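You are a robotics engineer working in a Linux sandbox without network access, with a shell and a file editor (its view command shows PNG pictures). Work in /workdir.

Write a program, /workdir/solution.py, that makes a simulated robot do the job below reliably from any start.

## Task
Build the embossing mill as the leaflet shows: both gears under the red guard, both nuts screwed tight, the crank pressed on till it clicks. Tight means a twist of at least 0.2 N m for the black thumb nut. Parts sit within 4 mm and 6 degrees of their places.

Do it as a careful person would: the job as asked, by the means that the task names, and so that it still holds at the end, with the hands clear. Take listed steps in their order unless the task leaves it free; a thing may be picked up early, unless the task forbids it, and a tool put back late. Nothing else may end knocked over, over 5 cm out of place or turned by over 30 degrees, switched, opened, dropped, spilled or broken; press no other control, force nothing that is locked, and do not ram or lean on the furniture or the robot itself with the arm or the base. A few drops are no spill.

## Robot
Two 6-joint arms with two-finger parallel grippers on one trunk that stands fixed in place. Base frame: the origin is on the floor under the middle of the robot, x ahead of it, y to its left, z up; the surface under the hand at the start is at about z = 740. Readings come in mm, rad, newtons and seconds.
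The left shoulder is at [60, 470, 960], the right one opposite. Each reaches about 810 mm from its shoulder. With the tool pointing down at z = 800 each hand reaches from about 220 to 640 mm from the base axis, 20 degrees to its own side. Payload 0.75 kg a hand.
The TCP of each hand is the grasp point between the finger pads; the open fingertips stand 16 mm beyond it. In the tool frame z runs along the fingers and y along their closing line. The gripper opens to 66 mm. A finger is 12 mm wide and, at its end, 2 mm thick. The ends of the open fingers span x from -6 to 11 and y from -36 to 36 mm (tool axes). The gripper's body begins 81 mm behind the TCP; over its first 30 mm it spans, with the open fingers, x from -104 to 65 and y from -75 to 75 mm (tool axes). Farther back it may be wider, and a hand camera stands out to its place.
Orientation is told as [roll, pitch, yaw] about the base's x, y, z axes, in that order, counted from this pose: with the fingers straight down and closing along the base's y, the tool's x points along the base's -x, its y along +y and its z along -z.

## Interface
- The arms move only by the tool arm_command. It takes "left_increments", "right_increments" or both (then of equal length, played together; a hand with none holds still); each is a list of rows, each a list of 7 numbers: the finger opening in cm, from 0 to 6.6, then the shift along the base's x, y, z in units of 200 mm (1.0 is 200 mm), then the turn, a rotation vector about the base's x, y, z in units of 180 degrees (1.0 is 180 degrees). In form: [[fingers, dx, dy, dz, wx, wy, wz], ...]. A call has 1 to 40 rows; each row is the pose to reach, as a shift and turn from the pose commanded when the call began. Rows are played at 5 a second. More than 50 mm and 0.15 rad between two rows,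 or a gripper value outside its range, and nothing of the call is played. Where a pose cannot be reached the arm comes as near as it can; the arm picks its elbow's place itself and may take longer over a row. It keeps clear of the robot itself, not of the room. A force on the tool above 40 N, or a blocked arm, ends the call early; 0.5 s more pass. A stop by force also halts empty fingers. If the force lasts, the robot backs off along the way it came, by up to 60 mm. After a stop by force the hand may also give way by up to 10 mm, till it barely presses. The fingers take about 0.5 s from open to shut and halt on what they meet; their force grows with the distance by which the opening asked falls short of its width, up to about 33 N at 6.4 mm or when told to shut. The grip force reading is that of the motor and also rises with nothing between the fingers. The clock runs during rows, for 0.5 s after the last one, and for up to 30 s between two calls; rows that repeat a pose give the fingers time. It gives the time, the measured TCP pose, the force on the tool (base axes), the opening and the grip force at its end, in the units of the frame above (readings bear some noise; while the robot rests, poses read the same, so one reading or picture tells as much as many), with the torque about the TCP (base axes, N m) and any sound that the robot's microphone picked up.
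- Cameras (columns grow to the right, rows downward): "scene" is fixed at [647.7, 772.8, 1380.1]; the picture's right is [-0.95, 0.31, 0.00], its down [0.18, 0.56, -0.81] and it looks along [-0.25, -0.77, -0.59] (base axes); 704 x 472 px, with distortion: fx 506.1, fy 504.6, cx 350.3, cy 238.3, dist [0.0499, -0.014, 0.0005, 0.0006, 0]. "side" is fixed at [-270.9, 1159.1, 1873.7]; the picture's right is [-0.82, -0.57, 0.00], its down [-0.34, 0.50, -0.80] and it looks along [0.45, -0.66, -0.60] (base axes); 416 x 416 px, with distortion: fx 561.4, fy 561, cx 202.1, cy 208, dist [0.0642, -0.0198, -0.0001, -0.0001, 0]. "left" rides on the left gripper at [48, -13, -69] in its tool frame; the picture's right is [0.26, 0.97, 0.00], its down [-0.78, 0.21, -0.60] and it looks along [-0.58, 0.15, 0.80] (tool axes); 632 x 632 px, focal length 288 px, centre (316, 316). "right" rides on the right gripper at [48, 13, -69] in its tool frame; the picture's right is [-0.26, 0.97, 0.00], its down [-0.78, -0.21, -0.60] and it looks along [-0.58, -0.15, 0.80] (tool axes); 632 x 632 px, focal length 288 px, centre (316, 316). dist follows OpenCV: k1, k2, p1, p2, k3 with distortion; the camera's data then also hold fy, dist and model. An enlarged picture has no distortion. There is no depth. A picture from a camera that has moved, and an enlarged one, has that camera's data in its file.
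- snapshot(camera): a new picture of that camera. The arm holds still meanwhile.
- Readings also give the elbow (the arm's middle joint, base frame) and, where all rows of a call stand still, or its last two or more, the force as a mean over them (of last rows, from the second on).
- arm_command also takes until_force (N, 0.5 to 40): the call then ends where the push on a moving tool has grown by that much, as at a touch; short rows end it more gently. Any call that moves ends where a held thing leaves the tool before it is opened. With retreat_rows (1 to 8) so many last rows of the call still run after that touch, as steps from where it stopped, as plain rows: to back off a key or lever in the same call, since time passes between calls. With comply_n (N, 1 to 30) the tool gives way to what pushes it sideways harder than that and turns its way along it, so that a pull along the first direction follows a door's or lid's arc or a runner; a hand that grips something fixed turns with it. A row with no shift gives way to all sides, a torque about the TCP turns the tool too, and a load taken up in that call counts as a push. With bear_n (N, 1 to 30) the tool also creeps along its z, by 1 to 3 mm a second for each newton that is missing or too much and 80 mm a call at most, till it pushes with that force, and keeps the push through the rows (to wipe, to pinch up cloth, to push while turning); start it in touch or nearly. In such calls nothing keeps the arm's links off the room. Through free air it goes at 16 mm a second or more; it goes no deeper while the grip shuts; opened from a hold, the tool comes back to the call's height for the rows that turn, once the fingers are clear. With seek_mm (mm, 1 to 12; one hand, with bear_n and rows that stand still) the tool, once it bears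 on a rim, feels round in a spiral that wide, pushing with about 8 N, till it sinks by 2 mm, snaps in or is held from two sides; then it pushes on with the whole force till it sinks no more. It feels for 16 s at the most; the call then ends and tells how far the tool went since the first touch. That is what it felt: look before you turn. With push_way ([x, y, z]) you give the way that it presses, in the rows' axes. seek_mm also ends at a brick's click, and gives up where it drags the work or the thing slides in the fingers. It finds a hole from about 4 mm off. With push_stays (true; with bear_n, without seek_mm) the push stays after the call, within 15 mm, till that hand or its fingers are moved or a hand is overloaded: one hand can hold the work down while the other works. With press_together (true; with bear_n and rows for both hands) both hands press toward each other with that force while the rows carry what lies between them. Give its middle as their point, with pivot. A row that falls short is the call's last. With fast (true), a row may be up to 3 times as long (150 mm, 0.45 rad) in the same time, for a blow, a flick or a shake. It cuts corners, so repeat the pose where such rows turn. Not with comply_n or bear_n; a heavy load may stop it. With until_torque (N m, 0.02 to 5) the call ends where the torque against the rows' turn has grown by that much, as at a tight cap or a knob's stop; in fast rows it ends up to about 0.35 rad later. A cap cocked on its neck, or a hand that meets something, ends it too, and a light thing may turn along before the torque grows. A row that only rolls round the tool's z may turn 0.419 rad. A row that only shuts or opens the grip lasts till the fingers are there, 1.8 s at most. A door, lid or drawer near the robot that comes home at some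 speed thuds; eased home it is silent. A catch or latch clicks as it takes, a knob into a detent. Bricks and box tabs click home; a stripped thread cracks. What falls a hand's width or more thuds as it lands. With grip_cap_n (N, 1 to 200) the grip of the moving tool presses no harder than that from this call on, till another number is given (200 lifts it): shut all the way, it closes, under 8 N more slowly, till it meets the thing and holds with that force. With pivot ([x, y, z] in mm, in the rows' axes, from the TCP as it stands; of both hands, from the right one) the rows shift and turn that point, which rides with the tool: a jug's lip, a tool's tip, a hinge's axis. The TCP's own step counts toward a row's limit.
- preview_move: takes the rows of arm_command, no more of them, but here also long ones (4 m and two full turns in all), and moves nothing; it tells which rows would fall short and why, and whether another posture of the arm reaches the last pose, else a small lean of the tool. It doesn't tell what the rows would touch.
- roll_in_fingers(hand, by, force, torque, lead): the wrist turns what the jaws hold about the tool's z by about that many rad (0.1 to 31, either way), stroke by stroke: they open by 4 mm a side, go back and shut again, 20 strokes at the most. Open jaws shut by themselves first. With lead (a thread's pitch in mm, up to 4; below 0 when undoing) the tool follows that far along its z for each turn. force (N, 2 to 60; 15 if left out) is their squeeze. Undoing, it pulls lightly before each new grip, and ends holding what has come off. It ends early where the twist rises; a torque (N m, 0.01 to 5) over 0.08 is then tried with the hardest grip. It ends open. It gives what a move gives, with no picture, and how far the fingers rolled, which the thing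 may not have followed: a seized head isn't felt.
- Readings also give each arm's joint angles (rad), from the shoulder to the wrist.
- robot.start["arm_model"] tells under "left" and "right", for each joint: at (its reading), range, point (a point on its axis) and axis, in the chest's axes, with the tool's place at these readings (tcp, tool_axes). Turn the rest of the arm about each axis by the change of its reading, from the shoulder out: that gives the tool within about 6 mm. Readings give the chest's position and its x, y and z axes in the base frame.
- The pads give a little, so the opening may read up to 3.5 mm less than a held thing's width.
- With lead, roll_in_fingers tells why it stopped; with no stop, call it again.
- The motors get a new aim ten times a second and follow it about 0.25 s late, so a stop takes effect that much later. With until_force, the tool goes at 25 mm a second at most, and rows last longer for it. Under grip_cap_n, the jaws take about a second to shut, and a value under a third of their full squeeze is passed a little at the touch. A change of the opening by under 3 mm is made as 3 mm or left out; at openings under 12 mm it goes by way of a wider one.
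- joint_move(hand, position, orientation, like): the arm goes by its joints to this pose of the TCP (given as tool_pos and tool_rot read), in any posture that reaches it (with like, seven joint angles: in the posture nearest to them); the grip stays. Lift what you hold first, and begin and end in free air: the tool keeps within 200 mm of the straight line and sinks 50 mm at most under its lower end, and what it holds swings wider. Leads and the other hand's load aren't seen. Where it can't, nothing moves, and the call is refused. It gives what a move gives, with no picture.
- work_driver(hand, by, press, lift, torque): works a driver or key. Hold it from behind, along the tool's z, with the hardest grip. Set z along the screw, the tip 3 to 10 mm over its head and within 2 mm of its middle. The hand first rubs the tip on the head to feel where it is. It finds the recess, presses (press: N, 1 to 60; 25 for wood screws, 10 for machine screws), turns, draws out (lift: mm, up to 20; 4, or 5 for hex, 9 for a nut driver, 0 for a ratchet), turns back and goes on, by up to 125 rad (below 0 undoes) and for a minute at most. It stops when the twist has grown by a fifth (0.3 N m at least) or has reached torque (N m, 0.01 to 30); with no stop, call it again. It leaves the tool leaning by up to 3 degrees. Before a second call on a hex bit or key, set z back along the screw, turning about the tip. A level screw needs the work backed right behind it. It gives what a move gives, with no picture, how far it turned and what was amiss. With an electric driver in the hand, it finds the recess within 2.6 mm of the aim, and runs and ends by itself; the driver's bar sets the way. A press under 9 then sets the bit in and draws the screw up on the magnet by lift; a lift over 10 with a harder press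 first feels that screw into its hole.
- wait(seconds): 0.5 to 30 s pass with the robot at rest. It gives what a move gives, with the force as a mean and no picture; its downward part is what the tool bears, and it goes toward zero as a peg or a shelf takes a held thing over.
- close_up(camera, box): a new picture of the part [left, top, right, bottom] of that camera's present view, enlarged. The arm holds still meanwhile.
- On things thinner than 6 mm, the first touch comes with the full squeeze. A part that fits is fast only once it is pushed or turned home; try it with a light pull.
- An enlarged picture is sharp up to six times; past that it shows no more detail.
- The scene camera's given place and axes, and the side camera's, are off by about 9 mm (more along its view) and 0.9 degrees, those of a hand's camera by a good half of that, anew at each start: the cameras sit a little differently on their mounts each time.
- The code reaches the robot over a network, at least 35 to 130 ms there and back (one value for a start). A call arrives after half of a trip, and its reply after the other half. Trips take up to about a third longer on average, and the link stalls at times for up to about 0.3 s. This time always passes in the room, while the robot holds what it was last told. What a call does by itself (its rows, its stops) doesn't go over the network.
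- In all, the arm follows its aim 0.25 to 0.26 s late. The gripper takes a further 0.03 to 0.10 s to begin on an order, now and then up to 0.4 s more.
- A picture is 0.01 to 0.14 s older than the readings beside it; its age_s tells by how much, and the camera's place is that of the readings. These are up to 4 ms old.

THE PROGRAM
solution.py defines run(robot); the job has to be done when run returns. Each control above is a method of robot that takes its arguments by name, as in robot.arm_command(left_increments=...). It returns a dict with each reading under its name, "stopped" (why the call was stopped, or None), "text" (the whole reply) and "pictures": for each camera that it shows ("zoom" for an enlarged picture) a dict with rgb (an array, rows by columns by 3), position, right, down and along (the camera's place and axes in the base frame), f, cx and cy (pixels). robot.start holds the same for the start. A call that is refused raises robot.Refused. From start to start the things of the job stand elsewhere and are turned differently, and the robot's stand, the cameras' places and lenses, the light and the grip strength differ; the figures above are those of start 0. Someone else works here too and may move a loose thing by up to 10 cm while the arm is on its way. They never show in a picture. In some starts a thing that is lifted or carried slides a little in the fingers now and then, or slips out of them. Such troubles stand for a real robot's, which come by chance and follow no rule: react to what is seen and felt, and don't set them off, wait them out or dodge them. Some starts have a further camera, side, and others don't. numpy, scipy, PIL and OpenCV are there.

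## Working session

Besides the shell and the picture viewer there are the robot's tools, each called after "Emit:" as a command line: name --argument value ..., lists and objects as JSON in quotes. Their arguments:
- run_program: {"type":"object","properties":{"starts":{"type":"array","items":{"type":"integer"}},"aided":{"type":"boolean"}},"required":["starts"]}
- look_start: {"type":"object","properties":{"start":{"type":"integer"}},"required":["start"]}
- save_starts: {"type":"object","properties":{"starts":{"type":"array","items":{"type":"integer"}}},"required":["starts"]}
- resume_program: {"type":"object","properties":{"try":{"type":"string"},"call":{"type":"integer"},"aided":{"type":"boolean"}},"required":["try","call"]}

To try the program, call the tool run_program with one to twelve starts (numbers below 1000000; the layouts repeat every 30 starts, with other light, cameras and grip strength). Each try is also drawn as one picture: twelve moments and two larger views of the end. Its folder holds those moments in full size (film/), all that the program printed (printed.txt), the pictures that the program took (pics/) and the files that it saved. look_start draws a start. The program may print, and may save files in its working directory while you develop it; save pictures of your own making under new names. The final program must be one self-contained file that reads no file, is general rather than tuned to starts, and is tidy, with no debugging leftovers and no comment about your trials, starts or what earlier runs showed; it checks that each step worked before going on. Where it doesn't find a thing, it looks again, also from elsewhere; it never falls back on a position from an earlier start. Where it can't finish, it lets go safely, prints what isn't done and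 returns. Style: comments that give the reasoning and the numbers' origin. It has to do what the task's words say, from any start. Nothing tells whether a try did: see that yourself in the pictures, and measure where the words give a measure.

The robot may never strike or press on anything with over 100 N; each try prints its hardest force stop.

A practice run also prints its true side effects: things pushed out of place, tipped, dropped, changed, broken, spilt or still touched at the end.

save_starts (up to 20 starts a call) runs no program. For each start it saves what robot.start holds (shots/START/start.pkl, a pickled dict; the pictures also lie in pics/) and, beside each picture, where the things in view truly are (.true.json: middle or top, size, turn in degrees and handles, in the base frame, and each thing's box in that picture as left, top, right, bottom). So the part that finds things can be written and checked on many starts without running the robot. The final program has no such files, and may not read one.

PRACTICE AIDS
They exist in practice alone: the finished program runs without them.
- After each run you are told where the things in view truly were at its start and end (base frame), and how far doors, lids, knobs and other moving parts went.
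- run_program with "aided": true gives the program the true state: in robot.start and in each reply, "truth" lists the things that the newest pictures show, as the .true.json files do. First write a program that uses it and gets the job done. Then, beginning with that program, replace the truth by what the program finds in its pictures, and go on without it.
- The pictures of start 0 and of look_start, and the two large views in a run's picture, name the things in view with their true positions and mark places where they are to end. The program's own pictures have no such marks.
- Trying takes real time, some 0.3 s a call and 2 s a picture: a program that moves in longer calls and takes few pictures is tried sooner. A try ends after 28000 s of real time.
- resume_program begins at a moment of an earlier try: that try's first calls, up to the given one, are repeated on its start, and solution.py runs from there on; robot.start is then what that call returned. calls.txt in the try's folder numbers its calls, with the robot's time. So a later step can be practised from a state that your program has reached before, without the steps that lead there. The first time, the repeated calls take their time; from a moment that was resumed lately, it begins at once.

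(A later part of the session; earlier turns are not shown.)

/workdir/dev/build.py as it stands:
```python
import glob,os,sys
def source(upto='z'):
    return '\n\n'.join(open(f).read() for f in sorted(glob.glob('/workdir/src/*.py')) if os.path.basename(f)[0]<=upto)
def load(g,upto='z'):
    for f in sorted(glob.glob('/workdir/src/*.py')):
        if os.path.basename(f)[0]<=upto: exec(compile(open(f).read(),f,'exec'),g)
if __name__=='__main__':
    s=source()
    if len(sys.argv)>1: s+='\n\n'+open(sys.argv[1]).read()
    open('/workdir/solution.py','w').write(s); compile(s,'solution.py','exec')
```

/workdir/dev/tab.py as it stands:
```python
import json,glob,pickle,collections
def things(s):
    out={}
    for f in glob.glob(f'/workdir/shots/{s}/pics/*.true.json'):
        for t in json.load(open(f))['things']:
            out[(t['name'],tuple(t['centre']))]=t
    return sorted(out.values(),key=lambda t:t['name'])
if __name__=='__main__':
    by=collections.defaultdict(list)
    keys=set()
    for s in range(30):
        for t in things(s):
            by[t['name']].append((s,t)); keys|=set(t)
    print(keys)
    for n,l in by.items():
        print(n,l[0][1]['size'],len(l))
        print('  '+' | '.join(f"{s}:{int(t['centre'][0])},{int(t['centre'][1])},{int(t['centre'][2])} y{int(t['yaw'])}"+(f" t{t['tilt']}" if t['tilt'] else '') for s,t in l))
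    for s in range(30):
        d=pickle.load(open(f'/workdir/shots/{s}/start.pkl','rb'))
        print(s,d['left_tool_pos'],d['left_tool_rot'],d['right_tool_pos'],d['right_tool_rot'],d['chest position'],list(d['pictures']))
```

```bash
cd /workdir && cat src/k_dragging.py src/j_topview.py src/b_shapes.py src/c_models.py; cat dev/x_full.py dev/off.py dev/lg.sh dev/pl1.py
```

```text
# ----------------------------------------------------------------------------------------
# The base is too heavy to lift, and mostly stands beyond where a hand can work from straight
# above. So it is first slid to a place that both arms reach, with the crank's end to the right.
# Pulled by a post it swings round like a trailer, so pulls at the two ends also turn it.
# ----------------------------------------------------------------------------------------

WORKPLACE = np.array([290.0, 20.0, -90 * DEG])
FOOT_MIDDLE, FOOT_SPREAD = np.array([-8.0, 0.0]), 80.0      # of its friction, fitted to pulls
DRAG_N = 13.0
ELBOW_ROOM = 45.0       # parts nearer than this to the workplace are cleared away
FOOTPRINT = rounded((-84, 64), (-72, 72), 8.3)
FOOTPRINT = np.vstack([FOOTPRINT[::2]] + [np.linspace(a, b, 8)[1:-1] for a, b in
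                                          zip(FOOTPRINT[4::5], np.roll(FOOTPRINT, -5, 0)[::5])])


def flat_turn(points, heading):
    c, s = np.cos(heading), np.sin(heading)
    return np.stack([c * points[..., 0] - s * points[..., 1], s * points[..., 0] + c * points[..., 1]], -1)


def dragged(place, pin, step):
    """The base's place (x, y, heading) after its point `pin` has been pulled by a short step."""
    lever = flat_turn(pin - FOOT_MIDDLE, place[..., 2])
    turn = (lever[..., 0] * step[..., 1] - lever[..., 1] * step[..., 0]) / (FOOT_SPREAD ** 2 + (lever ** 2).sum(-1))
    at = place[..., :2] + flat_turn(pin, place[..., 2]) + step
    heading = place[..., 2] + turn
    return np.concatenate([at - flat_turn(pin, heading), heading[..., None]], -1)


def choose_workplace(fixtures, parts):
    """Near the usual one, clear of the mats, and where the fewest parts have to be moved."""
    def cost(place):
        rim = place[:2] + flat_turn(FOOTPRINT, place[2])
        area = Ground([Thing(SHAPES['base'], pose((*place[:2], TABLE_Z), rot_z(place[2])))])
        crowd = sum(area.room(part.corners()).min() < ELBOW_ROOM for part in parts)
        return 3 * max(14 - mats.room(rim).min(), 0) + 8 * crowd + 0.5 * norm(place - WORKPLACE)

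    mats = Ground(fixtures)
    return min((WORKPLACE + (x, y, 0) for x in (-15, -8, 0) for y in (-20, -10, 0, 10)), key=cost)


def misplacement(place, goal):
    """In mm of pulling still to do: a radian of turning takes about 200."""
    return np.linalg.norm(place[..., :2] - goal[:2], axis=-1) + 200 * abs(wrap(place[..., 2] - goal[2]))


def plan_pulls(place, goal, arms, ground):
    """The best series of pulls, by a beam search: what each leaves to do, and its first pull
    (pin, step, count of steps)."""
    pins = np.repeat([(POST_X, 0.0), (-POST_X, 0.0)], 24, 0)
    steps = np.tile(circle(10.0, sides=24), (2, 1))
    shoulders = np.array([arm.shoulder[:2] for arm in arms])

    def room(places):
        return ground.room(places[..., None, :2] + flat_turn(FOOTPRINT, places[..., None, 2])).min(-1)

    def reach(places):
        at = places[..., :2] + flat_turn(pins, places[..., 2])
        return np.linalg.norm(at[..., None, :] - shoulders, axis=-1)

    beam, paid, firsts, series = place[None], np.zeros(1), None, []
    for _ in range(7):
        places = np.repeat(beam[:, None], 48, 1)
        allowed, cost = reach(places) < 715, np.repeat(paid[:, None], 48, 1) + 12
        least = np.minimum(room(beam), 8)[:, None] - 1
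        found = []
        for count in range(1, 23):
            places = dragged(places, pins, steps)
            spare, far = room(places), reach(places)
            allowed &= (far < 715) & ((spare >= least) & (places[..., 0] > 262))[..., None]
            cost = cost + 0.5 + 0.3 * (18 - spare).clip(0, None) + 0.03 * (far.min(-1) - 590).clip(0, None)
            parent, pull = np.nonzero(allowed.any(-1))
            first = pull * 100 + count if firsts is None else firsts[parent]
            found.append((places[parent, pull], cost[parent, pull], first))
        places, cost, first = (np.concatenate(column) for column in zip(*found))
        if not len(cost):
            break
        merit = cost + misplacement(places, goal)
        order = np.argsort(merit)
        cells = np.c_[places[order, :2] / 25, wrap(places[order, 2]) / 0.2].round()
        order = order[np.sort(np.unique(cells, axis=0, return_index=True)[1])][:60]
        beam, paid, firsts = places[order], cost[order], first[order]
        series += zip(paid + 2 * misplacement(beam, goal), misplacement(beam, goal), firsts)
    return [(left, pins[first // 100], steps[first // 100], first % 100) for _, left, first in sorted(series)]
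# ----------------------------------------------------------------------------------------
# The table from above: a whole picture, laid flat on it, tells by colour where things stand.
# Colours are taken in logarithms and against the wood's own, which cancels light and camera.
# ----------------------------------------------------------------------------------------

WORK_AREA = (GROUND_POINTS[..., 0] > 205) & (GROUND_POINTS[..., 0] < BACK_X) & (abs(GROUND_POINTS[..., 1] + 30) < 560)


def morph(mask, operation, mm):
    size = int(mm / CELL) | 1
    return cv2.morphologyEx(mask.astype(np.uint8), operation, cv2.getStructuringElement(cv2.MORPH_ELLIPSE, (size, size))) > 0


def patches(mask, least_area):
    """The connected parts of a mask that have at least so many square mm."""
    count, labels, stats, _ = cv2.connectedComponentsWithStats(mask.astype(np.uint8))
    return [labels == k for k in range(1, count) if stats[k, cv2.CC_STAT_AREA] * CELL ** 2 >= least_area]


def slab(patch, top, lean=0.0):
    """The smallest box round a patch, from the table up to `top`, leaning away from the robot."""
    points = GROUND_POINTS[patch][:, :2].astype(np.float32)
    middle, size, degrees = cv2.minAreaRect(points)
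    foot = np.insert(cv2.boxPoints(((0, 0), np.add(size, CELL), degrees)), 2, 0, 1)
    shape = Shape([Solid(foot, foot + (top - TABLE_Z) * np.array([lean, 0, 1]))], (), 20.0)
    return Thing(shape, pose((*middle, TABLE_Z)))


class TopView:
    """`seen` marks the cells that the picture shows well, `masks` those of each colour."""

    def __init__(self, view):
        camera = view.camera()
        self.eye = camera[:3, 3]
        P = apply(inv(camera), GROUND_POINTS)
        uv = view.project(P)
        seen = WORK_AREA & view.holds(uv, 2) & (P[..., 2] > 0) & (unit(self.eye - GROUND_POINTS)[..., 2] > np.cos(55 * DEG))
        for shape, place, _ in view.fingers():
            back = inv(place)
            seen[seen] = ~shape.hides(apply(back, P[seen]), back[:3, 3], 2.0)
        image = cv2.GaussianBlur(view.rgb.astype(np.float32), (0, 0), 0.6)
        log = np.log(cv2.remap(image, uv.astype(np.float32), None, cv2.INTER_LINEAR) + 4)
        warmth = log[..., 0] - log[..., 2]
        log -= np.median(log[seen & (warmth > np.percentile(warmth[seen], 80) - 0.12)], 0)
        bright, red, blue = log[..., 1], log[..., 0] - log[..., 1], log[..., 2] - log[..., 1]

        def around(values):
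            return cv2.medianBlur((values * seen * 60 + 128).clip(0, 255).astype(np.uint8), 35) / 60 - 128 / 60

        # Measured (red, blue): wood (0, 0), mat (-0.25, 0.39), black, white and steel (-0.18, 0.34),
        # bronze (0.1, -0.35), brass (0, -0.2), the guard (0.85, 0.2), green paint (-0.53, 0.3).
        neutral = (blue > 0.2) & (red > -0.36) & (red < 0)
        grey = neutral & ((red > -0.205) | (bright < around(bright) - 0.33) | (bright > 0.17))
        # On a mat, glinting bronze is no yellower than wood, but it is smaller than the wooden holder.
        warm = seen & (blue < around(blue) - 0.3)
        for patch in patches(warm, 900):
            warm &= ~patch
        masks = {'red': red > 0.42, 'green': red < -0.35, 'gold': ((blue < -0.14) | warm) & (red < 0.42), 'grey': grey,
                 'dark': grey & (bright < -0.1), 'light': grey & (bright > 0.12), 'mat': neutral & ~grey,
                 'wood': (abs(red) < 0.1) & (abs(blue) < 0.14)}
        self.seen = seen
        self.masks = {colour: morph(morph(mask & seen, cv2.MORPH_CLOSE, 6), cv2.MORPH_OPEN, 6) for colour, mask in masks.items()}
        self.bare = (self.masks['wood'] | self.masks['mat']) & ~self.masks['gold']
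        # The leaflet is the one light patch beyond the parts that is wider than any of them.
        sheet = morph(self.masks['grey'] & (GROUND_POINTS[..., 0] > 640), cv2.MORPH_CLOSE, 30)
        sheet = cv2.morphologyEx(sheet.astype(np.uint8), cv2.MORPH_OPEN, np.ones((5, int(100 / CELL) | 1)))
        self.leaflet = ground_mask(GROUND_POINTS[patch] for patch in patches(sheet, 2500))

    def flatten(self, P):
        """Where points above the table show on it."""
        return self.eye + (P - self.eye) * (MAT_Z - self.eye[2]) / np.minimum(P[..., 2:] - self.eye[2], -20)

    def cover(self, things):
        """The cells that these things hide."""
        return ground_mask(self.flatten(apply(thing.T, solid.corners)) for thing in things for solid in thing.shape.solids)

    def base_middle(self, others):
        """The base is the largest green patch. None if there is none."""
        green = self.masks['green'] & ~self.leaflet & ~self.cover(others)
        share = cv2.GaussianBlur(green.astype(np.float32), (0, 0), 50 / CELL)
        cell = np.unravel_index(share.argmax(), share.shape)
        if share[cell] < 0.32:      # the top plate, with a quarter of the base's area, gives 0.28
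            return None
        return GROUND_POINTS[cell] + (self.eye - GROUND_POINTS[cell]) * 20 / (self.eye[2] - MAT_Z)
# ----------------------------------------------------------------------------------------
# Shapes. A thing is a union of convex solids less some convex cuts. The same shape gives the
# edges that are looked for in pictures, hides what lies behind it, and keeps the hands away.
# ----------------------------------------------------------------------------------------

class Solid:
    """The convex body between two matching polygons."""

    def __init__(self, first, second, edges=True):
        self.corners = np.vstack([first, second]).astype(float)
        self.edges = edges
        a, b = np.split(self.corners, 2)
        a2, b2 = np.roll(a, -1, 0), np.roll(b, -1, 0)
        normals = unit(np.vstack([np.cross(b2 - a, b - a2), np.cross(a, a2).sum(0), np.cross(b, b2).sum(0)]))
        middles = np.vstack([(a + a2 + b + b2) / 4, a.mean(0), b.mean(0)])
        self.normals = normals * np.sign(((middles - self.corners.mean(0)) * normals).sum(1))[:, None]
        self.offsets = (self.corners @ self.normals.T).max(0)

    def edge_list(self):
        """(corner, corner, face, face) for each edge."""
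        k = len(self.corners) // 2
        for i in range(k):
            j = (i + 1) % k
            yield from ((i, j, i, k), (k + i, k + j, i, k + 1), (j, k + j, i, j))


def prism(outline, axis, low, high, edges=True):
    """The outline, given in the two other axes in rising order, drawn out along `axis`."""
    outline = np.asarray(outline, float)
    return Solid(np.insert(outline, axis, low, 1), np.insert(outline, axis, high, 1), edges)


def box(x, y, z, edges=True):
    return prism([(x[0], y[0]), (x[1], y[0]), (x[1], y[1]), (x[0], y[1])], 2, *z, edges)


def circle(r, centre=(0, 0), sides=24, first=0.0, last=None):
    if last is None:
        a = np.arange(sides) * 2 * np.pi / sides
    else:
        a = np.linspace(first, last, sides + 1)
    return np.c_[np.cos(a), np.sin(a)] * r + centre


def cone(r_low, r_high, axis, low, high, centre=(0, 0), sides=24):
    return Solid(np.insert(circle(r_low, centre, sides), axis, low, 1),
                 np.insert(circle(r_high, centre, sides), axis, high, 1))


def rounded(x, y, r):
    corners = ((x[1] - r, y[1] - r), (x[0] + r, y[1] - r), (x[0] + r, y[0] + r), (x[1] - r, y[0] + r))
    return np.vstack([circle(r, c, 4, i * np.pi / 2, (i + 1) * np.pi / 2) for i, c in enumerate(corners)])


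class Shape:
    def __init__(self, solids, cuts=(), step=2.5):
        self.solids, self.cuts, self.step = list(solids), list(cuts), step
        bodies = self.solids + self.cuts
        self.normals = np.vstack([s.normals for s in bodies]).astype(np.float32)
        self.offsets = np.concatenate([s.offsets for s in bodies]).astype(np.float32)
        self.starts = np.cumsum([0] + [len(s.offsets) for s in bodies])[:-1]
        self.corners = np.vstack([s.corners for s in self.solids])
        self.low, self.high = self.corners.min(0), self.corners.max(0)
        self.middle = (self.low + self.high) / 2
        self.radius = np.linalg.norm(self.corners - self.middle, axis=1).max()
        self._sample_edges(bodies, step)
        self._sample_skin()

    def distance(self, P):
        """How far points lie outside the shape (below 0: inside); too small off its corners."""
        d = np.maximum.reduceat(self.normals @ P.T.astype(np.float32) - self.offsets[:, None], self.starts)
        n = len(self.solids)
        out = d[:n].min(0)
        return np.maximum(out, -d[n:].min(0)) if self.cuts else out

    def hides(self, P, eye, grow=0.0):
        """Which of the points cannot be seen from `eye` for this shape, made `grow` thicker."""
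        at = self.normals @ P.T.astype(np.float32) - self.offsets[:, None] - np.float32(grow)
        rate = self.normals @ (eye - P).T.astype(np.float32)
        rate[rate == 0] = 1e-9
        t = -at / rate
        enter = np.maximum.reduceat(np.where(rate < 0, t, 0), self.starts).clip(0, None)
        leave = np.minimum.reduceat(np.where(rate > 0, t, 1), self.starts).clip(None, 1)
        n = len(self.solids)
        hit = enter[:n] < leave[:n]
        for c in range(n, len(self.starts)):
            hit &= ~((enter[c] <= enter[:n] + 1e-3) & (leave[c] >= leave[:n] - 1e-3))
        return hit.any(0)

    def _sample_edges(self, bodies, step):
        ends, share, faces = [], [], []
        first = 0
        for body in bodies:
            owed = 0.5
            for i, j, f, g in body.edge_list() if body.edges else ():
                length = norm(body.corners[i] - body.corners[j]) / step
                n = int(length + owed) if length < 1 else round(length)
                owed = (length + owed) % 1 if length < 1 else owed
                for k in range(n):
                    ends.append((first + i, first + j))
                    share.append((k + 0.5) / n)
                    faces.append((body.normals[f], body.normals[g]))
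            first += len(body.corners)
        ends, share = np.array(ends, int).reshape(-1, 2), np.array(share)[:, None]
        faces = np.array(faces).reshape(-1, 2, 3)
        corners = np.vstack([s.corners for s in bodies])
        a, b = corners[ends[:, 0]], corners[ends[:, 1]]
        P, along = a + (b - a) * share, unit(b - a)
        # A small ring round each sample tells a real edge from a seam between two solids.
        angle = (np.arange(16) + 0.37) * np.pi / 8
        ring = (faces[:, 0, None] * np.cos(angle)[:, None]
                + np.cross(along, faces[:, 0])[:, None] * np.sin(angle)[:, None])
        free = np.array([self.distance(P + 0.3 * ring[:, k]) > 0 for k in range(16)]).T
        count = free.sum(1)
        smooth = (faces[:, 0] * faces[:, 1]).sum(1) > np.cos(32 * DEG)
        keep = np.where(smooth, count >= 8, (count >= 2) & (count <= 14) & (abs(count - 8) >= 2))
        self.points, self.along, self.faces = P[keep], along[keep], faces[keep]
        self.smooth, self.convex = smooth[keep], count[keep] > 8
        self.outward = unit((ring * free[..., None]).sum(1))[keep]
        self.ends, self.share = ends[keep], share[keep]

    def _sample_skin(self):
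        """Points on the surface, about 5 mm apart, for tests of clearance."""
        P = [self.corners]
        for body in self.solids:
            a, b = np.split(body.corners, 2)
            k = len(a)
            for i in range(k):
                j = (i + 1) % k
                quads = [(a[i], a[j], b[i], b[j])] + [(e[i], e[j], e.mean(0), e.mean(0)) for e in (a, b)]
                for p, q, r, s in quads:
                    u = np.linspace(0, 1, int(max(norm(q - p), norm(s - r)) / 4) + 2)[:, None, None]
                    v = np.linspace(0, 1, int(max(norm(r - p), norm(s - q)) / 4) + 2)[None, :, None]
                    P.append(((p + (q - p) * u) * (1 - v) + (r + (s - r) * u) * v).reshape(-1, 3))
        P = np.vstack(P)
        P = P[np.sort(np.unique(np.floor(P / 5 + 0.13), axis=0, return_index=True)[1])]
        self.skin = P[np.abs(self.distance(P)) < 0.3]

    def visible_edges(self, eye):
        """Indices of the edge samples that show from `eye` (in the shape's own frame)."""
        facing = np.einsum('nkd,nd->nk', self.faces, eye - self.points) > 0
        index = np.flatnonzero(np.where(self.smooth, facing[:, 0] != facing[:, 1], True))
        return index[~self.hides(self.points[index] + 0.25 * self.outward[index], eye)]


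class Wire:
    """Straight edges alone, all of them in view."""

    def __init__(self, segments, step=1.5):
        points = [np.linspace(a, b, int(norm(np.subtract(a, b)) / step) + 2)[1:-1] for a, b in segments]
        self.points = np.vstack(points)
        self.along = np.vstack([[unit(p[-1] - p[0])] * len(p) for p in points])
        self.middle, self.radius = np.zeros(3), np.linalg.norm(self.points, axis=1).max()

    def visible_edges(self, eye):
        return np.arange(len(self.points))
# ----------------------------------------------------------------------------------------
# The kit and the hand. All sizes are measured from close-up pictures, to about 0.2 mm.
# The mill's frame has its origin on the table midway between the posts, x along the rollers
# toward the crank and z up. Each part's frame has the mill's axes when the part is in place.
# ----------------------------------------------------------------------------------------

POST_X, POST_TOP, SLOT_FLOOR = 44.0, 99.3, 35.4
DECK_Z, SOCKET_FLOOR = 16.7, 5.3
STUD_Y, STUD_TOP, PIN_TOP = 18.0, 115.8, 106.5


def base_shape():
    solids = [prism(rounded((-84, 64), (-72, 72), 8.3), 2, 0, DECK_Z)]
    cuts = [box((-76.1, -56.6), (-25.2, 25.2), (SOCKET_FLOOR, DECK_Z))]
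    for s in (1, -1):
        x = sorted((s * 37.3, s * 50.7))
        solids.append(prism([(-33.4, DECK_Z), (33.4, DECK_Z), (23.9, SLOT_FLOOR), (-23.9, SLOT_FLOOR)], 0, *x))
        cuts.append(box((-12, 12), sorted((s * 42.9, s * 57.0)), (SOCKET_FLOOR, DECK_Z)))
        for t in (1, -1):
            post = [(11.5, SLOT_FLOOR), (23.9, SLOT_FLOOR), (23.9, 98), (22.9, POST_TOP), (12.5, POST_TOP), (11.5, 98)]
            solids.append(prism(np.multiply(post, (t, 1)), 0, *x))
            top, centre = STUD_TOP if s == t else PIN_TOP, (s * POST_X, t * STUD_Y)
            solids += [cone(2.9, 2.9, 2, POST_TOP, top - 1.8, centre, 12), cone(2.9, 2, 2, top - 1.8, top, centre, 12)]
    return Shape(solids, cuts, 3.0)


def bearing_shape(height, grooves):
    z = (-height / 2, height / 2)
    solids = [box((-7.55, 7.55), (-11, 11), z)] + [box(x, (-15, 15), z) for x in ((-10.4, -7.55), (7.55, 10.4))]
    cuts = [prism(circle(6.2, (0, 0), 10, 0, -s * np.pi) + (0, s * z[1]), 0, -10.4, 10.4) for s in grooves]
    return Shape(solids, cuts, 1.4)


def roller_shape(end):
    """The gear's teeth show no steady edge, so it only takes up room."""
    return Shape([cone(15, 15, 0, -30.2, 30.2, sides=32), cone(14.2, 15, 0, -31, -30.2, sides=32),
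                  cone(15, 14.2, 0, 30.2, 31, sides=32), cone(6, 6, 0, -59, -31), cone(6, 6, 0, 31, end),
                  prism(circle(16.6), 0, -67, -59, edges=False)], (), 2.0)


def crank_shape():
    """The origin is the bore's mouth; the arm points along -z."""
    knob = (0, -48.5)
    arm = np.vstack([circle(10, (0, 0), 8, 0, np.pi), circle(7.2, knob, 8, np.pi, 2 * np.pi)])
    return Shape([cone(10, 10, 0, 0, 17.7), prism(arm, 0, 17.7, 23.6), cone(6, 10, 0, 23.6, 29, knob),
                  cone(10, 10, 0, 29, 56.5, knob), cone(10, 6, 0, 56.5, 62, knob)], [cone(6.2, 6.2, 0, 0, 12)], 2.0)


SHAPES = {
    'base': base_shape(),
    'bronze': bearing_shape(14, [1]),
    'spacer': bearing_shape(31, [1, -1]),
    'white': bearing_shape(18, [-1]),
    'steel': roller_shape(55),
    'brass': roller_shape(73),
    'plate': Shape([prism(rounded((-54, 54), (-25, 25), 3), 2, -4, 4)],
                   [cone(3.55, 3.55, 2, -4, 4, (s * POST_X, t * STUD_Y), 16) for s in (1, -1) for t in (1, -1)], 2.0),
    'nut': Shape([cone(12.7, 12.7, 2, -3.2, 6, sides=32), cone(12.7, 12, 2, 6, 7, sides=32),
                  cone(9, 9, 2, -7, -3.2)], [cone(3, 3, 2, -7, 3, sides=12)], 1.2),
    'guard': Shape([box((-9.4, 9.4), (-25, 25), (0, 99))], [box((-6.4, 9.4), (-22.1, 22.1), (0, 96.2))], 2.5),
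    'table': Shape([box((-29, 29), (-22, 22), (52.8, 60)), box((-11.6, 11.6), (-6.75, 6.75), (0, 52.8))], (), 2.0),
    'crank': crank_shape(),
}

TIP_Z, TIP_X = 16.5, 2.9        # the middle of the fingertips in the tool frame
FULL_GAP = 66.0


def finger_inside(z):
    """The inner faces part toward the hand, so a flat-sided thing is pinched by the tips."""
    return 0.103 * (TIP_Z - z)


def finger_shape(side):
    def section(x_low, x_high, y_out, z):
        y_in = finger_inside(z)
        return [(x_low, side * y_in, z), (x_high, side * y_in, z), (x_high, side * y_out, z), (x_low, side * y_out, z)]

    sections = [section(-2, 7.8, 1.2, TIP_Z), section(-20.5, 17.7, 25.5, -35), section(-25, 28, 28, -47),
                section(-26, 32, 28, -58), section(-21, 27, 28, -81)]
    return Shape([Solid(a, b) for a, b in zip(sections, sections[1:])], (), 4.0)


def finger_edges():
    """The straight edges of the open fingers' inner faces, their windows and their backs."""
    segments = []
    for side in (1, -1):
        def at(x, z, back=0.0):
            return x, side * (FULL_GAP / 2 + 0.05 + 0.014 * x + finger_inside(z) + back), z

        front, rear, window = at(7.84, TIP_Z), at(-2.03, TIP_Z), at(1.44, -1.06)
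        segments += [(front, rear), (rear, at(-24.36, -46)), (front, at(16.71, -30)),
                     (at(7.84, TIP_Z, 1.11), at(16.71, -30, 18.25)), (window, at(-16.75, -52)), (window, at(9.09, -40))]
    return Wire(segments)


FINGERS = {side: finger_shape(side) for side in (1, -1)}
FINGER_EDGES = finger_edges()
# The rail, the motor and wrist, the block on the far side, and the hand camera on its stalk.
PALM = Shape([box((-24, 30), (-75, 75), (-104, -80)), box((-32, 30), (-32, 32), (-222, -104)),
              box((-105, -32), (-24, 24), (-140, -96)), box((30, 66), (-26, 26), (-94, -66))], (), 6.0)
import os,pickle,sys,time,json,traceback,resource
np.set_printoptions(suppress=True,linewidth=250,precision=1,floatmode='fixed')
START=int(os.getcwd().split('start')[-1].split('_')[0]); LOG=open('log.txt','w'); os.makedirs('fit',exist_ok=True)
class Counted:
    calls=0; clock=0
    def __init__(s,robot): s.r=robot; s.start=robot.start; s.Refused=robot.Refused
    def __getattr__(s,k):
        f=getattr(s.r,k)
        def g(**kw):
            Counted.calls+=1; r=f(**kw); Counted.clock=r.get('clock',Counted.clock)
            if k not in('snapshot','close_up'):
                t=said(r)
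                if t: note('    SAID',k,t[:300])
            return r
        return g
NSHOW=[0]; SURVEYS={}
def note(*a,show=None,trace=False,survey=None):
    tag=''
    if show and show[2] is not None:
        view,shape,T=show; img=np.ascontiguousarray(view.rgb[:,:,::-1]); _,_,uv,n=outline(shape,T,view,view.fingers())
        for p,b in zip(uv,n):
            t=np.array([b[1],-b[0]])*2; cv2.line(img,tuple(np.round((p-t)*16).astype(int)),tuple(np.round((p+t)*16).astype(int)),(0,255,0),1,cv2.LINE_AA,4)
        NSHOW[0]+=1; tag=f'#{NSHOW[0]}'; cv2.imwrite(f'fit/{NSHOW[0]:03d}.jpg',img,[cv2.IMWRITE_JPEG_QUALITY,80])
    if trace: tag=' @'+'>'.join(f.name for f in traceback.extract_tb(sys.exc_info()[2])[1:] if f.name!='<lambda>')
    if survey: tag=f'cpu {time.process_time():.0f}'
    print(f'{Counted.calls}',*[round(float(x),2) if isinstance(x,(float,np.floating)) else x for x in a],tag,file=LOG,flush=True)
def said(r): return ' | '.join(l for l in r['text'].split('\n') if l.strip() and not l.startswith(('left_','right_','chest','clock','left j','right j','stops so far'))).strip()
class Saver(pickle.Pickler):
    def persistent_id(s,o):
        if isinstance(o,Counted): return 'robot'
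        if isinstance(o,Kind): return 'kind '+o.name
        if isinstance(o,Shape):
            for k,v in SHAPES.items():
                if v is o: return 'shape '+k
        if isinstance(o,type) and o.__name__ in globals() and globals()[o.__name__] is o: return 'class '+o.__name__
def checkpoint(job,name):
    Saver(open(f'ck_{Counted.calls}.pkl','wb')).dump(job); note('CHECKPOINT',name,Counted.clock,'cpu',round(time.process_time()),'MB',resource.getrusage(resource.RUSAGE_SELF).ru_maxrss//1024)
def restore(robot,path):
    class L(pickle.Unpickler):
        def persistent_load(s,p): return robot if p=='robot' else {'kind':KINDS,'shape':SHAPES,'class':globals()}[p.split()[0]][p.split()[1]]
    Counted.calls=int(path.split('ck_')[1][:-4]); return L(open(path,'rb')).load()
_View=View.__init__; VLOG=open('views.txt','w')
def _logged(s,arm,data):
    _View(s,arm,data); print(json.dumps(dict(c=Counted.calls,arm=arm.name,q=list(s.q),gap=s.gap,f=s.f,centre=list(s.centre),errors=list(arm.errors),mount=arm.mount.tolist())),file=VLOG,flush=True)
View.__init__=_logged
_run=run
def run(robot):
    robot=Counted(robot)
    try:
        if robot.start.get('clock',1)==0:
            pickle.dump({k:v for k,v in robot.start.items()},open('start.pkl','wb')); _run(robot)
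        else:
            path=json.load(open('/workdir/dev/resume.json'))[str(START)]; job=restore(robot,path)
            robot.start=pickle.load(open(os.path.dirname(path)+'/start.pkl','rb')); pickle.dump(robot.start,open('start.pkl','wb'))
            try:
                if job.busy: job.busy.rest()
                if not job.seats[0].thing: job.persist(job.slide_base,24); checkpoint(job,'dragged')
                job.assemble(); print('built')
            except Setback as e: print('Stopped',e)
            finally: job.leave()
    except Exception:
        note('EXC',traceback.format_exc()[-1200:]); print('EXC')
    note('END',Counted.clock,'cpu',round(time.process_time()))
# offline access to a run: checkpoints and views
exec(open('/workdir/dev/lib.py').read())
def note(*a,**k): pass
class FakeRobot:
    Refused=RuntimeError
def load_ck(run,call):
    robot=FakeRobot(); robot.start=pickle.load(open(f'{run}/start.pkl','rb'))
    class L(pickle.Unpickler):
        def persistent_load(s,p): return robot if p=='robot' else {'kind':KINDS,'shape':SHAPES,'class':globals()}[p.split()[0]][p.split()[1]]
    return L(open(f'{run}/ck_{call}.pkl','rb')).load()
def cks(run): return [(int(l.split()[0]),l.split()[2]) for l in open(f'{run}/log.txt') if 'CHECKPOINT' in l]
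_V={}
def views(run):
    if run not in _V:
        V=[json.loads(l) for l in open(f'{run}/views.txt')]
        files=sorted(glob.glob(f'{run}/pics/*.json'),key=lambda f:int(os.path.basename(f).split('_')[0]))
        files=[f for f in files if not os.path.basename(f).startswith('000')]; V=V[len(V)-len(files):]; out={}
        for v,f in zip(V,files): v['file']=f[:-5]+'.png'; out[v['c']]=v
        _V[run]=out
    return _V[run]
def load_view(run,job,call):
    v=views(run)[call]; arm=job.arms[v['arm']=='right']; w=View.__new__(View)
    Picture.__init__(w,cv2.imread(v['file'])[:,:,::-1].copy(),v['f'],v['centre'][0]+.5,v['centre'][1]+.5)
    arm.errors=np.array(v['errors']); arm.mount=np.array(v['mount']); w.arm,w.gap,w.q=arm,v['gap'],np.array(v['q']); arm.q=w.q; arm.gap=w.gap
    return w
#!/bin/bash
# short story of runs
for r in "$@"; do echo "== $r"; grep -E "SETBACK|SAID|EXC|NARROW|SURPRISE|^[0-9]+ FIT|CLEAR|END" $r/log.txt | sed -E 's/\(the readings are from after the stop\)//; s/; the commanded pose is now the measured one//; s/ +/ /g; s/SAID arm_command//; s/stopped in row [0-9]+ //' | grep -v "torque grew" | cut -c1-150 | awk '{k=$0; sub(/^[0-9]+ /,"",k); if(k==p){n++}else{if(n)print "   x" n+1; n=0; print}; p=k} END{if(n)print "   x" n+1}'; grep CHECKPOINT $r/log.txt | awk '{printf "%s:%s@%d ",$3,$1,$4} END{print "cpu",$6,"MB",$8}'; done
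import time; t0=time.time()
from lib import *
print('load',time.time()-t0,{k:len(v.grips) for k,v in KINDS.items()},len(HAND_SLACK))
NAMES={'mill base':'base','bronze bearing':'bronze','black spacer bearing':'spacer','white top bearing':'white','plain steel roller':'steel','engraved brass roller':'brass','top plate':'plate','feed table':'table','gear guard':'guard','black thumb nut':'nut','crank':'crank'}
def truth_pose(t):
    k=NAMES[t['name']]; S=SHAPES[k]; y=t['yaw']*DEG; R=rot_z(y)
    if k in('steel','brass'): R=rot_z(y+np.pi/2)
    if k=='crank': R=rot_z(y-np.pi/2)@rot_x(np.pi/2)
    return k,pose(np.array(t['centre'])-R@S.middle,R)
class Rb: pass
if __name__=='__main__':
  for s in map(int,sys.argv[1:]):
    r=Rb(); r.start=pickle.load(open(f'/workdir/shots/{s}/start.pkl','rb')); arms=[Arm(r,h) for h in('left','right')]
    th=[]
    for t in things(s):
        k,T=truth_pose(t); th.append(Thing(SHAPES[k],T,KINDS[k]))
    base=[t for t in th if t.kind.name=='base'][0]; base.T=pose((285,25,740),rot_z(-np.pi/2))
    for seat in leaflet():
        t0=time.time(); t=[t for t in th if t.kind is seat.kind and t.fitted is None][0]; st=plan(arms,t,seat,base.T,th)
        if st: T=t.T@t.kind.grips[st.grip]; print(s,seat.kind.name,t.centre().round(),round(st.cost,2),st.arm.name,st.final,'tilt',round(np.arccos(-T[2,2])/DEG),t.kind.widths[st.grip],st.goal[:3,3].round(),round(time.time()-t0,2))
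        else: print(s,seat.kind.name,t.centre().round(),None,round(time.time()-t0,2))
        t.fitted=seat.T; t.T=base.T@seat.T
```

```bash
cd /workdir && grep -h " gap " runs/029_*/log.txt | awk '{d[$4]=d[$4]" "$3} END{for(k in d) print k":"d[k]}'; grep -h -i "finger_gap" -r runs/029_start60/calls.txt | head -2; sed -n 1,200p src/a_geometry.py | grep -E "^def |^[A-Z_, ]+ ="; cat dev/ed.py dev/lib.py; cat src/d_vision.py
```

```text
20.0: 19.2
30.0: 29.1 29.4 29.1 29.1 29.3 29.3 29.2 29.2
13.4: 13.9 13.9
25.6: 24.4 24.4 24.6 24.4 24.8 24.4 24.8 24.5
50.0: 49.6 49.1 49.6 49.2 49.8 49.6 49.0
18.8: 18.1
58.0: 57.3 57.3 57.3 57.3 57.3 57.1 57.1 57.1
47.8: 48.4 48.4 48.5 48.5 48.5 48.5 48.5 48.5 48.5 48.5 48.6 48.6 48.6 48.6 48.6 48.6 48.6 48.6 48.6 48.6
20.8: 19.9 20.0 20.0 20.0 19.9 19.9 19.9 19.9 19.7 20.0 20.0 19.9 20.0 19.9 19.7 20.1 20.1 19.8 19.8 19.8 19.8 19.8 19.7 20.1 20.1 20.1 20.1 20.1 20.1
DEG = np.pi / 180
TABLE_Z = 740.0
UP = np.array([0.0, 0.0, 1.0])
def rot_x(a):
def rot_y(a):
def rot_z(a):
def rot_exp(w):
def rot_log(R):
def pose(p=(0, 0, 0), R=None):
    T = np.eye(4)
def inv(T):
def apply(T, P):
def apply_each(poses, point):
def nudge(T, d):
def shifted(T, d):
def change(A, B):
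def norm(v):
def unit(v):
def skew(v):
def wrap(a):
def spread(mm, deg):
def carry(arm):
    A = np.eye(6)
def turned(R):
def sub(f,a,b,n=1):
    f='/workdir/'+f; s=open(f).read(); assert s.count(a)>=1,(f,a); assert n==0 or s.count(a)==1,('many',f,a); open(f,'w').write(s.replace(a,b))
def between(f,a,b,new):
    """replace from the start of a up to the start of b (b None: end of file)"""
    f='/workdir/'+f; s=open(f).read(); assert s.count(a)==1,(f,a,s.count(a)); i=s.index(a); j=s.index(b,i+1) if b else len(s); open(f,'w').write(s[:i]+new+s[j:])
import os
os.environ['OPENBLAS_NUM_THREADS']='1'
import sys,json,pickle,glob,time
sys.path.insert(0,'/workdir/dev')
import build; build.load(globals())
from mont import mont
from tab import things
np.set_printoptions(suppress=True,linewidth=200,precision=2)
def loadpic(f):
    j=json.load(open(f[:-4]+'.json')); p=Picture(cv2.imread(f)[:,:,::-1].copy(),j['f'],j['cx'],j['cy'])
    p.C=pose(j['position'],Rotation.from_matrix(np.c_[j['right'],j['down'],j['along']]).as_matrix()); p.name=f
    return p
def draw(p,items,up=1,img=None):
    img=cv2.resize(np.ascontiguousarray(p.rgb[:,:,::-1]),None,fx=up,fy=up) if img is None else img
    for it in items:
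        shape,T=it[:2]; bl=it[2] if len(it)>2 else (); col=it[3] if len(it)>3 else (0,255,0)
        _,_,uv,n=outline(shape,T,p,bl)
        for a,b in zip((uv+.5)*up-.5,n):
            t=np.array([b[1],-b[0]])*1.5*up
            cv2.line(img,tuple(np.round((a-t)*16).astype(int)),tuple(np.round((a+t)*16).astype(int)),col,1,cv2.LINE_AA,4)
    return img
# ----------------------------------------------------------------------------------------
# Pictures: fitting the edges of a shape to one picture. Poses here are in the camera's frame
# (x to the picture's right, y down, z along the view).
# ----------------------------------------------------------------------------------------

class Picture:
    """An undistorted picture with its lens data."""

    def __init__(self, rgb, f, cx, cy):
        self.rgb, self.f = rgb, float(f)
        self.centre = np.array([cx, cy]) - 0.5      # the given centre counts from a pixel's corner
        self.size = np.array(rgb.shape[1::-1])
        self._levels = {}

    def level(self, shrink):
        """The picture made smaller, in logarithms so that edges in dark parts count as well."""
        if shrink not in self._levels:
            image = self.rgb.astype(np.float32)
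            if shrink > 1:
                image = cv2.resize(image, None, fx=1 / shrink, fy=1 / shrink, interpolation=cv2.INTER_AREA)
            self._levels[shrink] = np.log(cv2.GaussianBlur(image, (0, 0), 0.8 if shrink == 1 else 0.5) + 25)
        return self._levels[shrink]

    def forget(self):
        self._levels.clear()

    def project(self, P):
        return P[..., :2] / np.maximum(P[..., 2:], 1.0) * self.f + self.centre

    def rays(self, uv):
        uv = (np.asarray(uv, float) - self.centre) / self.f
        return np.concatenate([uv, np.ones_like(uv[..., :1])], -1)

    def holds(self, uv, border=0):
        return ((uv >= border) & (uv <= self.size - 1 - border)).all(-1)

    def edge_strength(self, uv, normal, reach, shrink):
        """Colour change across each edge sample, at -reach to +reach small pixels from it."""
        steps = np.arange(-reach - 1, reach + 2)[None, :, None]
        line = ((uv + 0.5) / shrink - 0.5)[:, None] + normal[:, None] * steps
        side = (normal[:, ::-1] * (1.5, -1.5))[:, None]
        image = self.level(shrink)
        rows = [cv2.remap(image, (line + k * side).astype(np.float32), None, cv2.INTER_LINEAR,
                          borderMode=cv2.BORDER_REPLICATE) for k in (-1, 0, 1)]
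        mean = sum(rows) / 3
        across = np.linalg.norm(mean[:, 2:] - mean[:, :-2], axis=2) / 2
        lengthwise = np.linalg.norm(rows[2] - rows[0], axis=2)[:, 1:-1] / 3
        return across, lengthwise


def outline(shape, T, picture, blockers=()):
    """The edge samples in view: indices, points in the camera's frame, pixels and normals."""
    index = shape.visible_edges(inv(T)[:3, 3])
    P = apply(T, shape.points[index])
    keep = (P[:, 2] > 15) & picture.holds(picture.project(P), 3)
    for other, place, grow in blockers:
        if keep.any():
            back = inv(place)
            keep[keep] = ~other.hides(apply(back, P[keep]), back[:3, 3], grow)
    along = shape.along[index] @ T[:3, :3].T
    flat = along[:, :2] - P[:, :2] / P[:, 2:] * along[:, 2:]
    keep &= np.linalg.norm(flat, axis=1) > 0.2
    P, flat = P[keep], unit(flat[keep])
    return index[keep], P, picture.project(P), flat[:, ::-1] * (1, -1)


def edge_candidates(picture, uv, normal, reach, shrink):
    """The three clearest edges near each sample: offsets in pixels, and how sure each is."""
    across, lengthwise = picture.edge_strength(uv, normal, reach, shrink)
    left, mid, right = across[:, :-2], across[:, 1:-1], across[:, 2:]
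    # 0.03 is the log change per pixel of wood grain and soft shadows; real edges are well above.
    sure = (mid ** 2 - 2 * lengthwise[:, 1:-1] ** 2).clip(0, None) / (mid ** 2 + 0.03 ** 2)
    sure = np.where((mid >= left) & (mid > right), sure * (0.6 + 0.4 * mid / (mid.max(1, keepdims=True) + 1e-9)), 0)
    offset = np.arange(-reach + 1, reach) + ((left - right) / np.minimum(2 * (left - 2 * mid + right), -1e-9)).clip(-1, 1)
    best = np.argsort(-sure, axis=1)[:, :3]
    return np.take_along_axis(offset, best, 1) * shrink, np.take_along_axis(sure, best, 1)


class Fit:
    """A pose found in a picture: `info` is what the picture alone tells (inverse covariance)."""

    def __init__(self, T, info, score, count):
        self.T, self.info, self.score, self.count = T, info, score, count
        self.cov = None


def fit_edges(shape, T, picture, prior, cov, blockers=(), reach_mm=3.0):
    """Moves the shape from T till its edges lie on the picture's, held lightly to `prior`."""
    scale = picture.f / max(apply(T, shape.middle)[2], 30.0)
    held = np.linalg.inv(cov)
    finest = max(1.0, 0.12 * scale)
    sigma = max(reach_mm * scale / 2, finest)
    fit = Fit(T, np.zeros((6, 6)), 0.0, 0)
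    last = 0
    while last < 2:
        last += sigma <= finest
        shrink = 4 if sigma > 10 else 2 if sigma > 4 or scale > 9 else 1
        index, P, uv, normal = outline(shape, T, picture, blockers)
        if len(index) < 8:
            return Fit(T, np.zeros((6, 6)), 0.0, 0)
        offset, sure = edge_candidates(picture, uv, normal, int(2.5 * sigma / shrink) + 3, shrink)
        push = np.c_[normal, -(normal * P[:, :2]).sum(1) / P[:, 2]] * (picture.f / P[:, 2:])
        J = np.c_[push, np.cross(P - T[:3, 3], push)]
        start, d = change(prior, T), np.zeros(6)
        for _ in range(4):
            miss = offset - (J @ d)[:, None]
            near = sure * np.exp(-0.5 * (miss / sigma) ** 2)
            weight = near * near.max(1, keepdims=True) / (near.sum(1, keepdims=True) + 1e-9)
            # Neighbouring samples err alike, so each counts as a third of one.
            weight = weight / (3 * sigma ** 2)
            info = (J * weight.sum(1)[:, None]).T @ J
            d = np.linalg.solve(info + held, J.T @ (weight * offset).sum(1) - held @ start)
        T = nudge(T, d)
        fit = Fit(T, info, float(near.max(1).mean()), len(index))
        sigma = max(sigma * 0.6, finest)
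    return fit


class EdgeMap:
    """For each pixel of a part of a picture, how well an edge of each of 12 directions fits."""

    def __init__(self, picture, centre, half, shrink):
        self.shrink = shrink
        n = int(half / shrink) + 1
        self.corner = np.round((centre + 0.5) / shrink - 0.5).astype(int) - n
        M = np.float32([[1, 0, -self.corner[0]], [0, 1, -self.corner[1]]])
        image = cv2.warpAffine(picture.level(shrink), M, (2 * n + 1, 2 * n + 1), borderMode=cv2.BORDER_REPLICATE)
        gx, gy = (cv2.Scharr(image, -1, *d) / 32 for d in ((1, 0), (0, 1)))
        xx, yy, xy = (gx * gx).sum(2), (gy * gy).sum(2), (gx * gy).sum(2)
        angle = np.arctan2(2 * xy, xx - yy)
        energy = np.hypot(xx - yy, 2 * xy)
        crest = energy / (cv2.dilate(energy, np.ones((3, 3))) + 1e-9)
        strength = energy / (energy + 0.045 ** 2) * crest
        self.maps = np.empty((12,) + energy.shape, np.float32)
        for k in range(12):
            match = strength * np.exp(5 * (np.cos(angle - k * np.pi / 6) - 1))
            self.maps[k] = cv2.GaussianBlur(cv2.dilate(match, np.ones((2, 2))), (0, 0), 0.8)
        self.maps -= 0.5 * self.maps.mean(0)

    def scan(self, uv, normal, reach):
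        """Mean fit of the samples for every shift up to `reach` small pixels."""
        cell = np.round((uv + 0.5) / self.shrink).astype(int) - self.corner - reach
        turn = np.round(np.arctan2(normal[:, 1], normal[:, 0]) * 12 / np.pi).astype(int) % 12
        windows = np.lib.stride_tricks.sliding_window_view(self.maps, (2 * reach + 1,) * 2, (1, 2))
        ok = ((cell >= 0) & (cell < windows.shape[1])).all(1)
        return windows[turn[ok], cell[ok, 1], cell[ok, 0]].sum(0) / max(len(uv), 1)


def search(shape, guesses, picture, reach_mm, blockers=(), keep=3):
    """Slides each guessed pose over the picture; gives the best few as (match, pose)."""
    middle = np.mean([apply(T, shape.middle) for T in guesses], 0)
    scale = picture.f / max(middle[2], 30.0)
    # The shape is matched at about 25 to 50 small pixels from its middle to its rim.
    shrink = int(np.clip(round(scale * min(shape.radius / 24, 1.6)), 1, 8))
    reach = int(reach_mm * scale / shrink) + 1
    edges = EdgeMap(picture, picture.project(middle), min((1.5 * shape.radius + reach_mm + 8) * scale, 900), shrink)
    found = []
    for T in guesses:
        _, _, uv, normal = outline(shape, T, picture, blockers)
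        if len(uv) < 8:
            continue
        thin = slice(None, None, len(uv) // 130 + 1)
        match = edges.scan(uv[thin], normal[thin], reach)
        v, u = np.unravel_index(match.argmax(), match.shape)
        at = apply(T, shape.middle)
        R = rot_exp(np.cross(unit(at), unit(picture.rays(picture.project(at) + np.array([u - reach, v - reach]) * shrink))))
        found.append((float(match[v, u]), pose(R=R) @ T))
    return sorted(found, key=lambda m: -m[0])[:keep]
```

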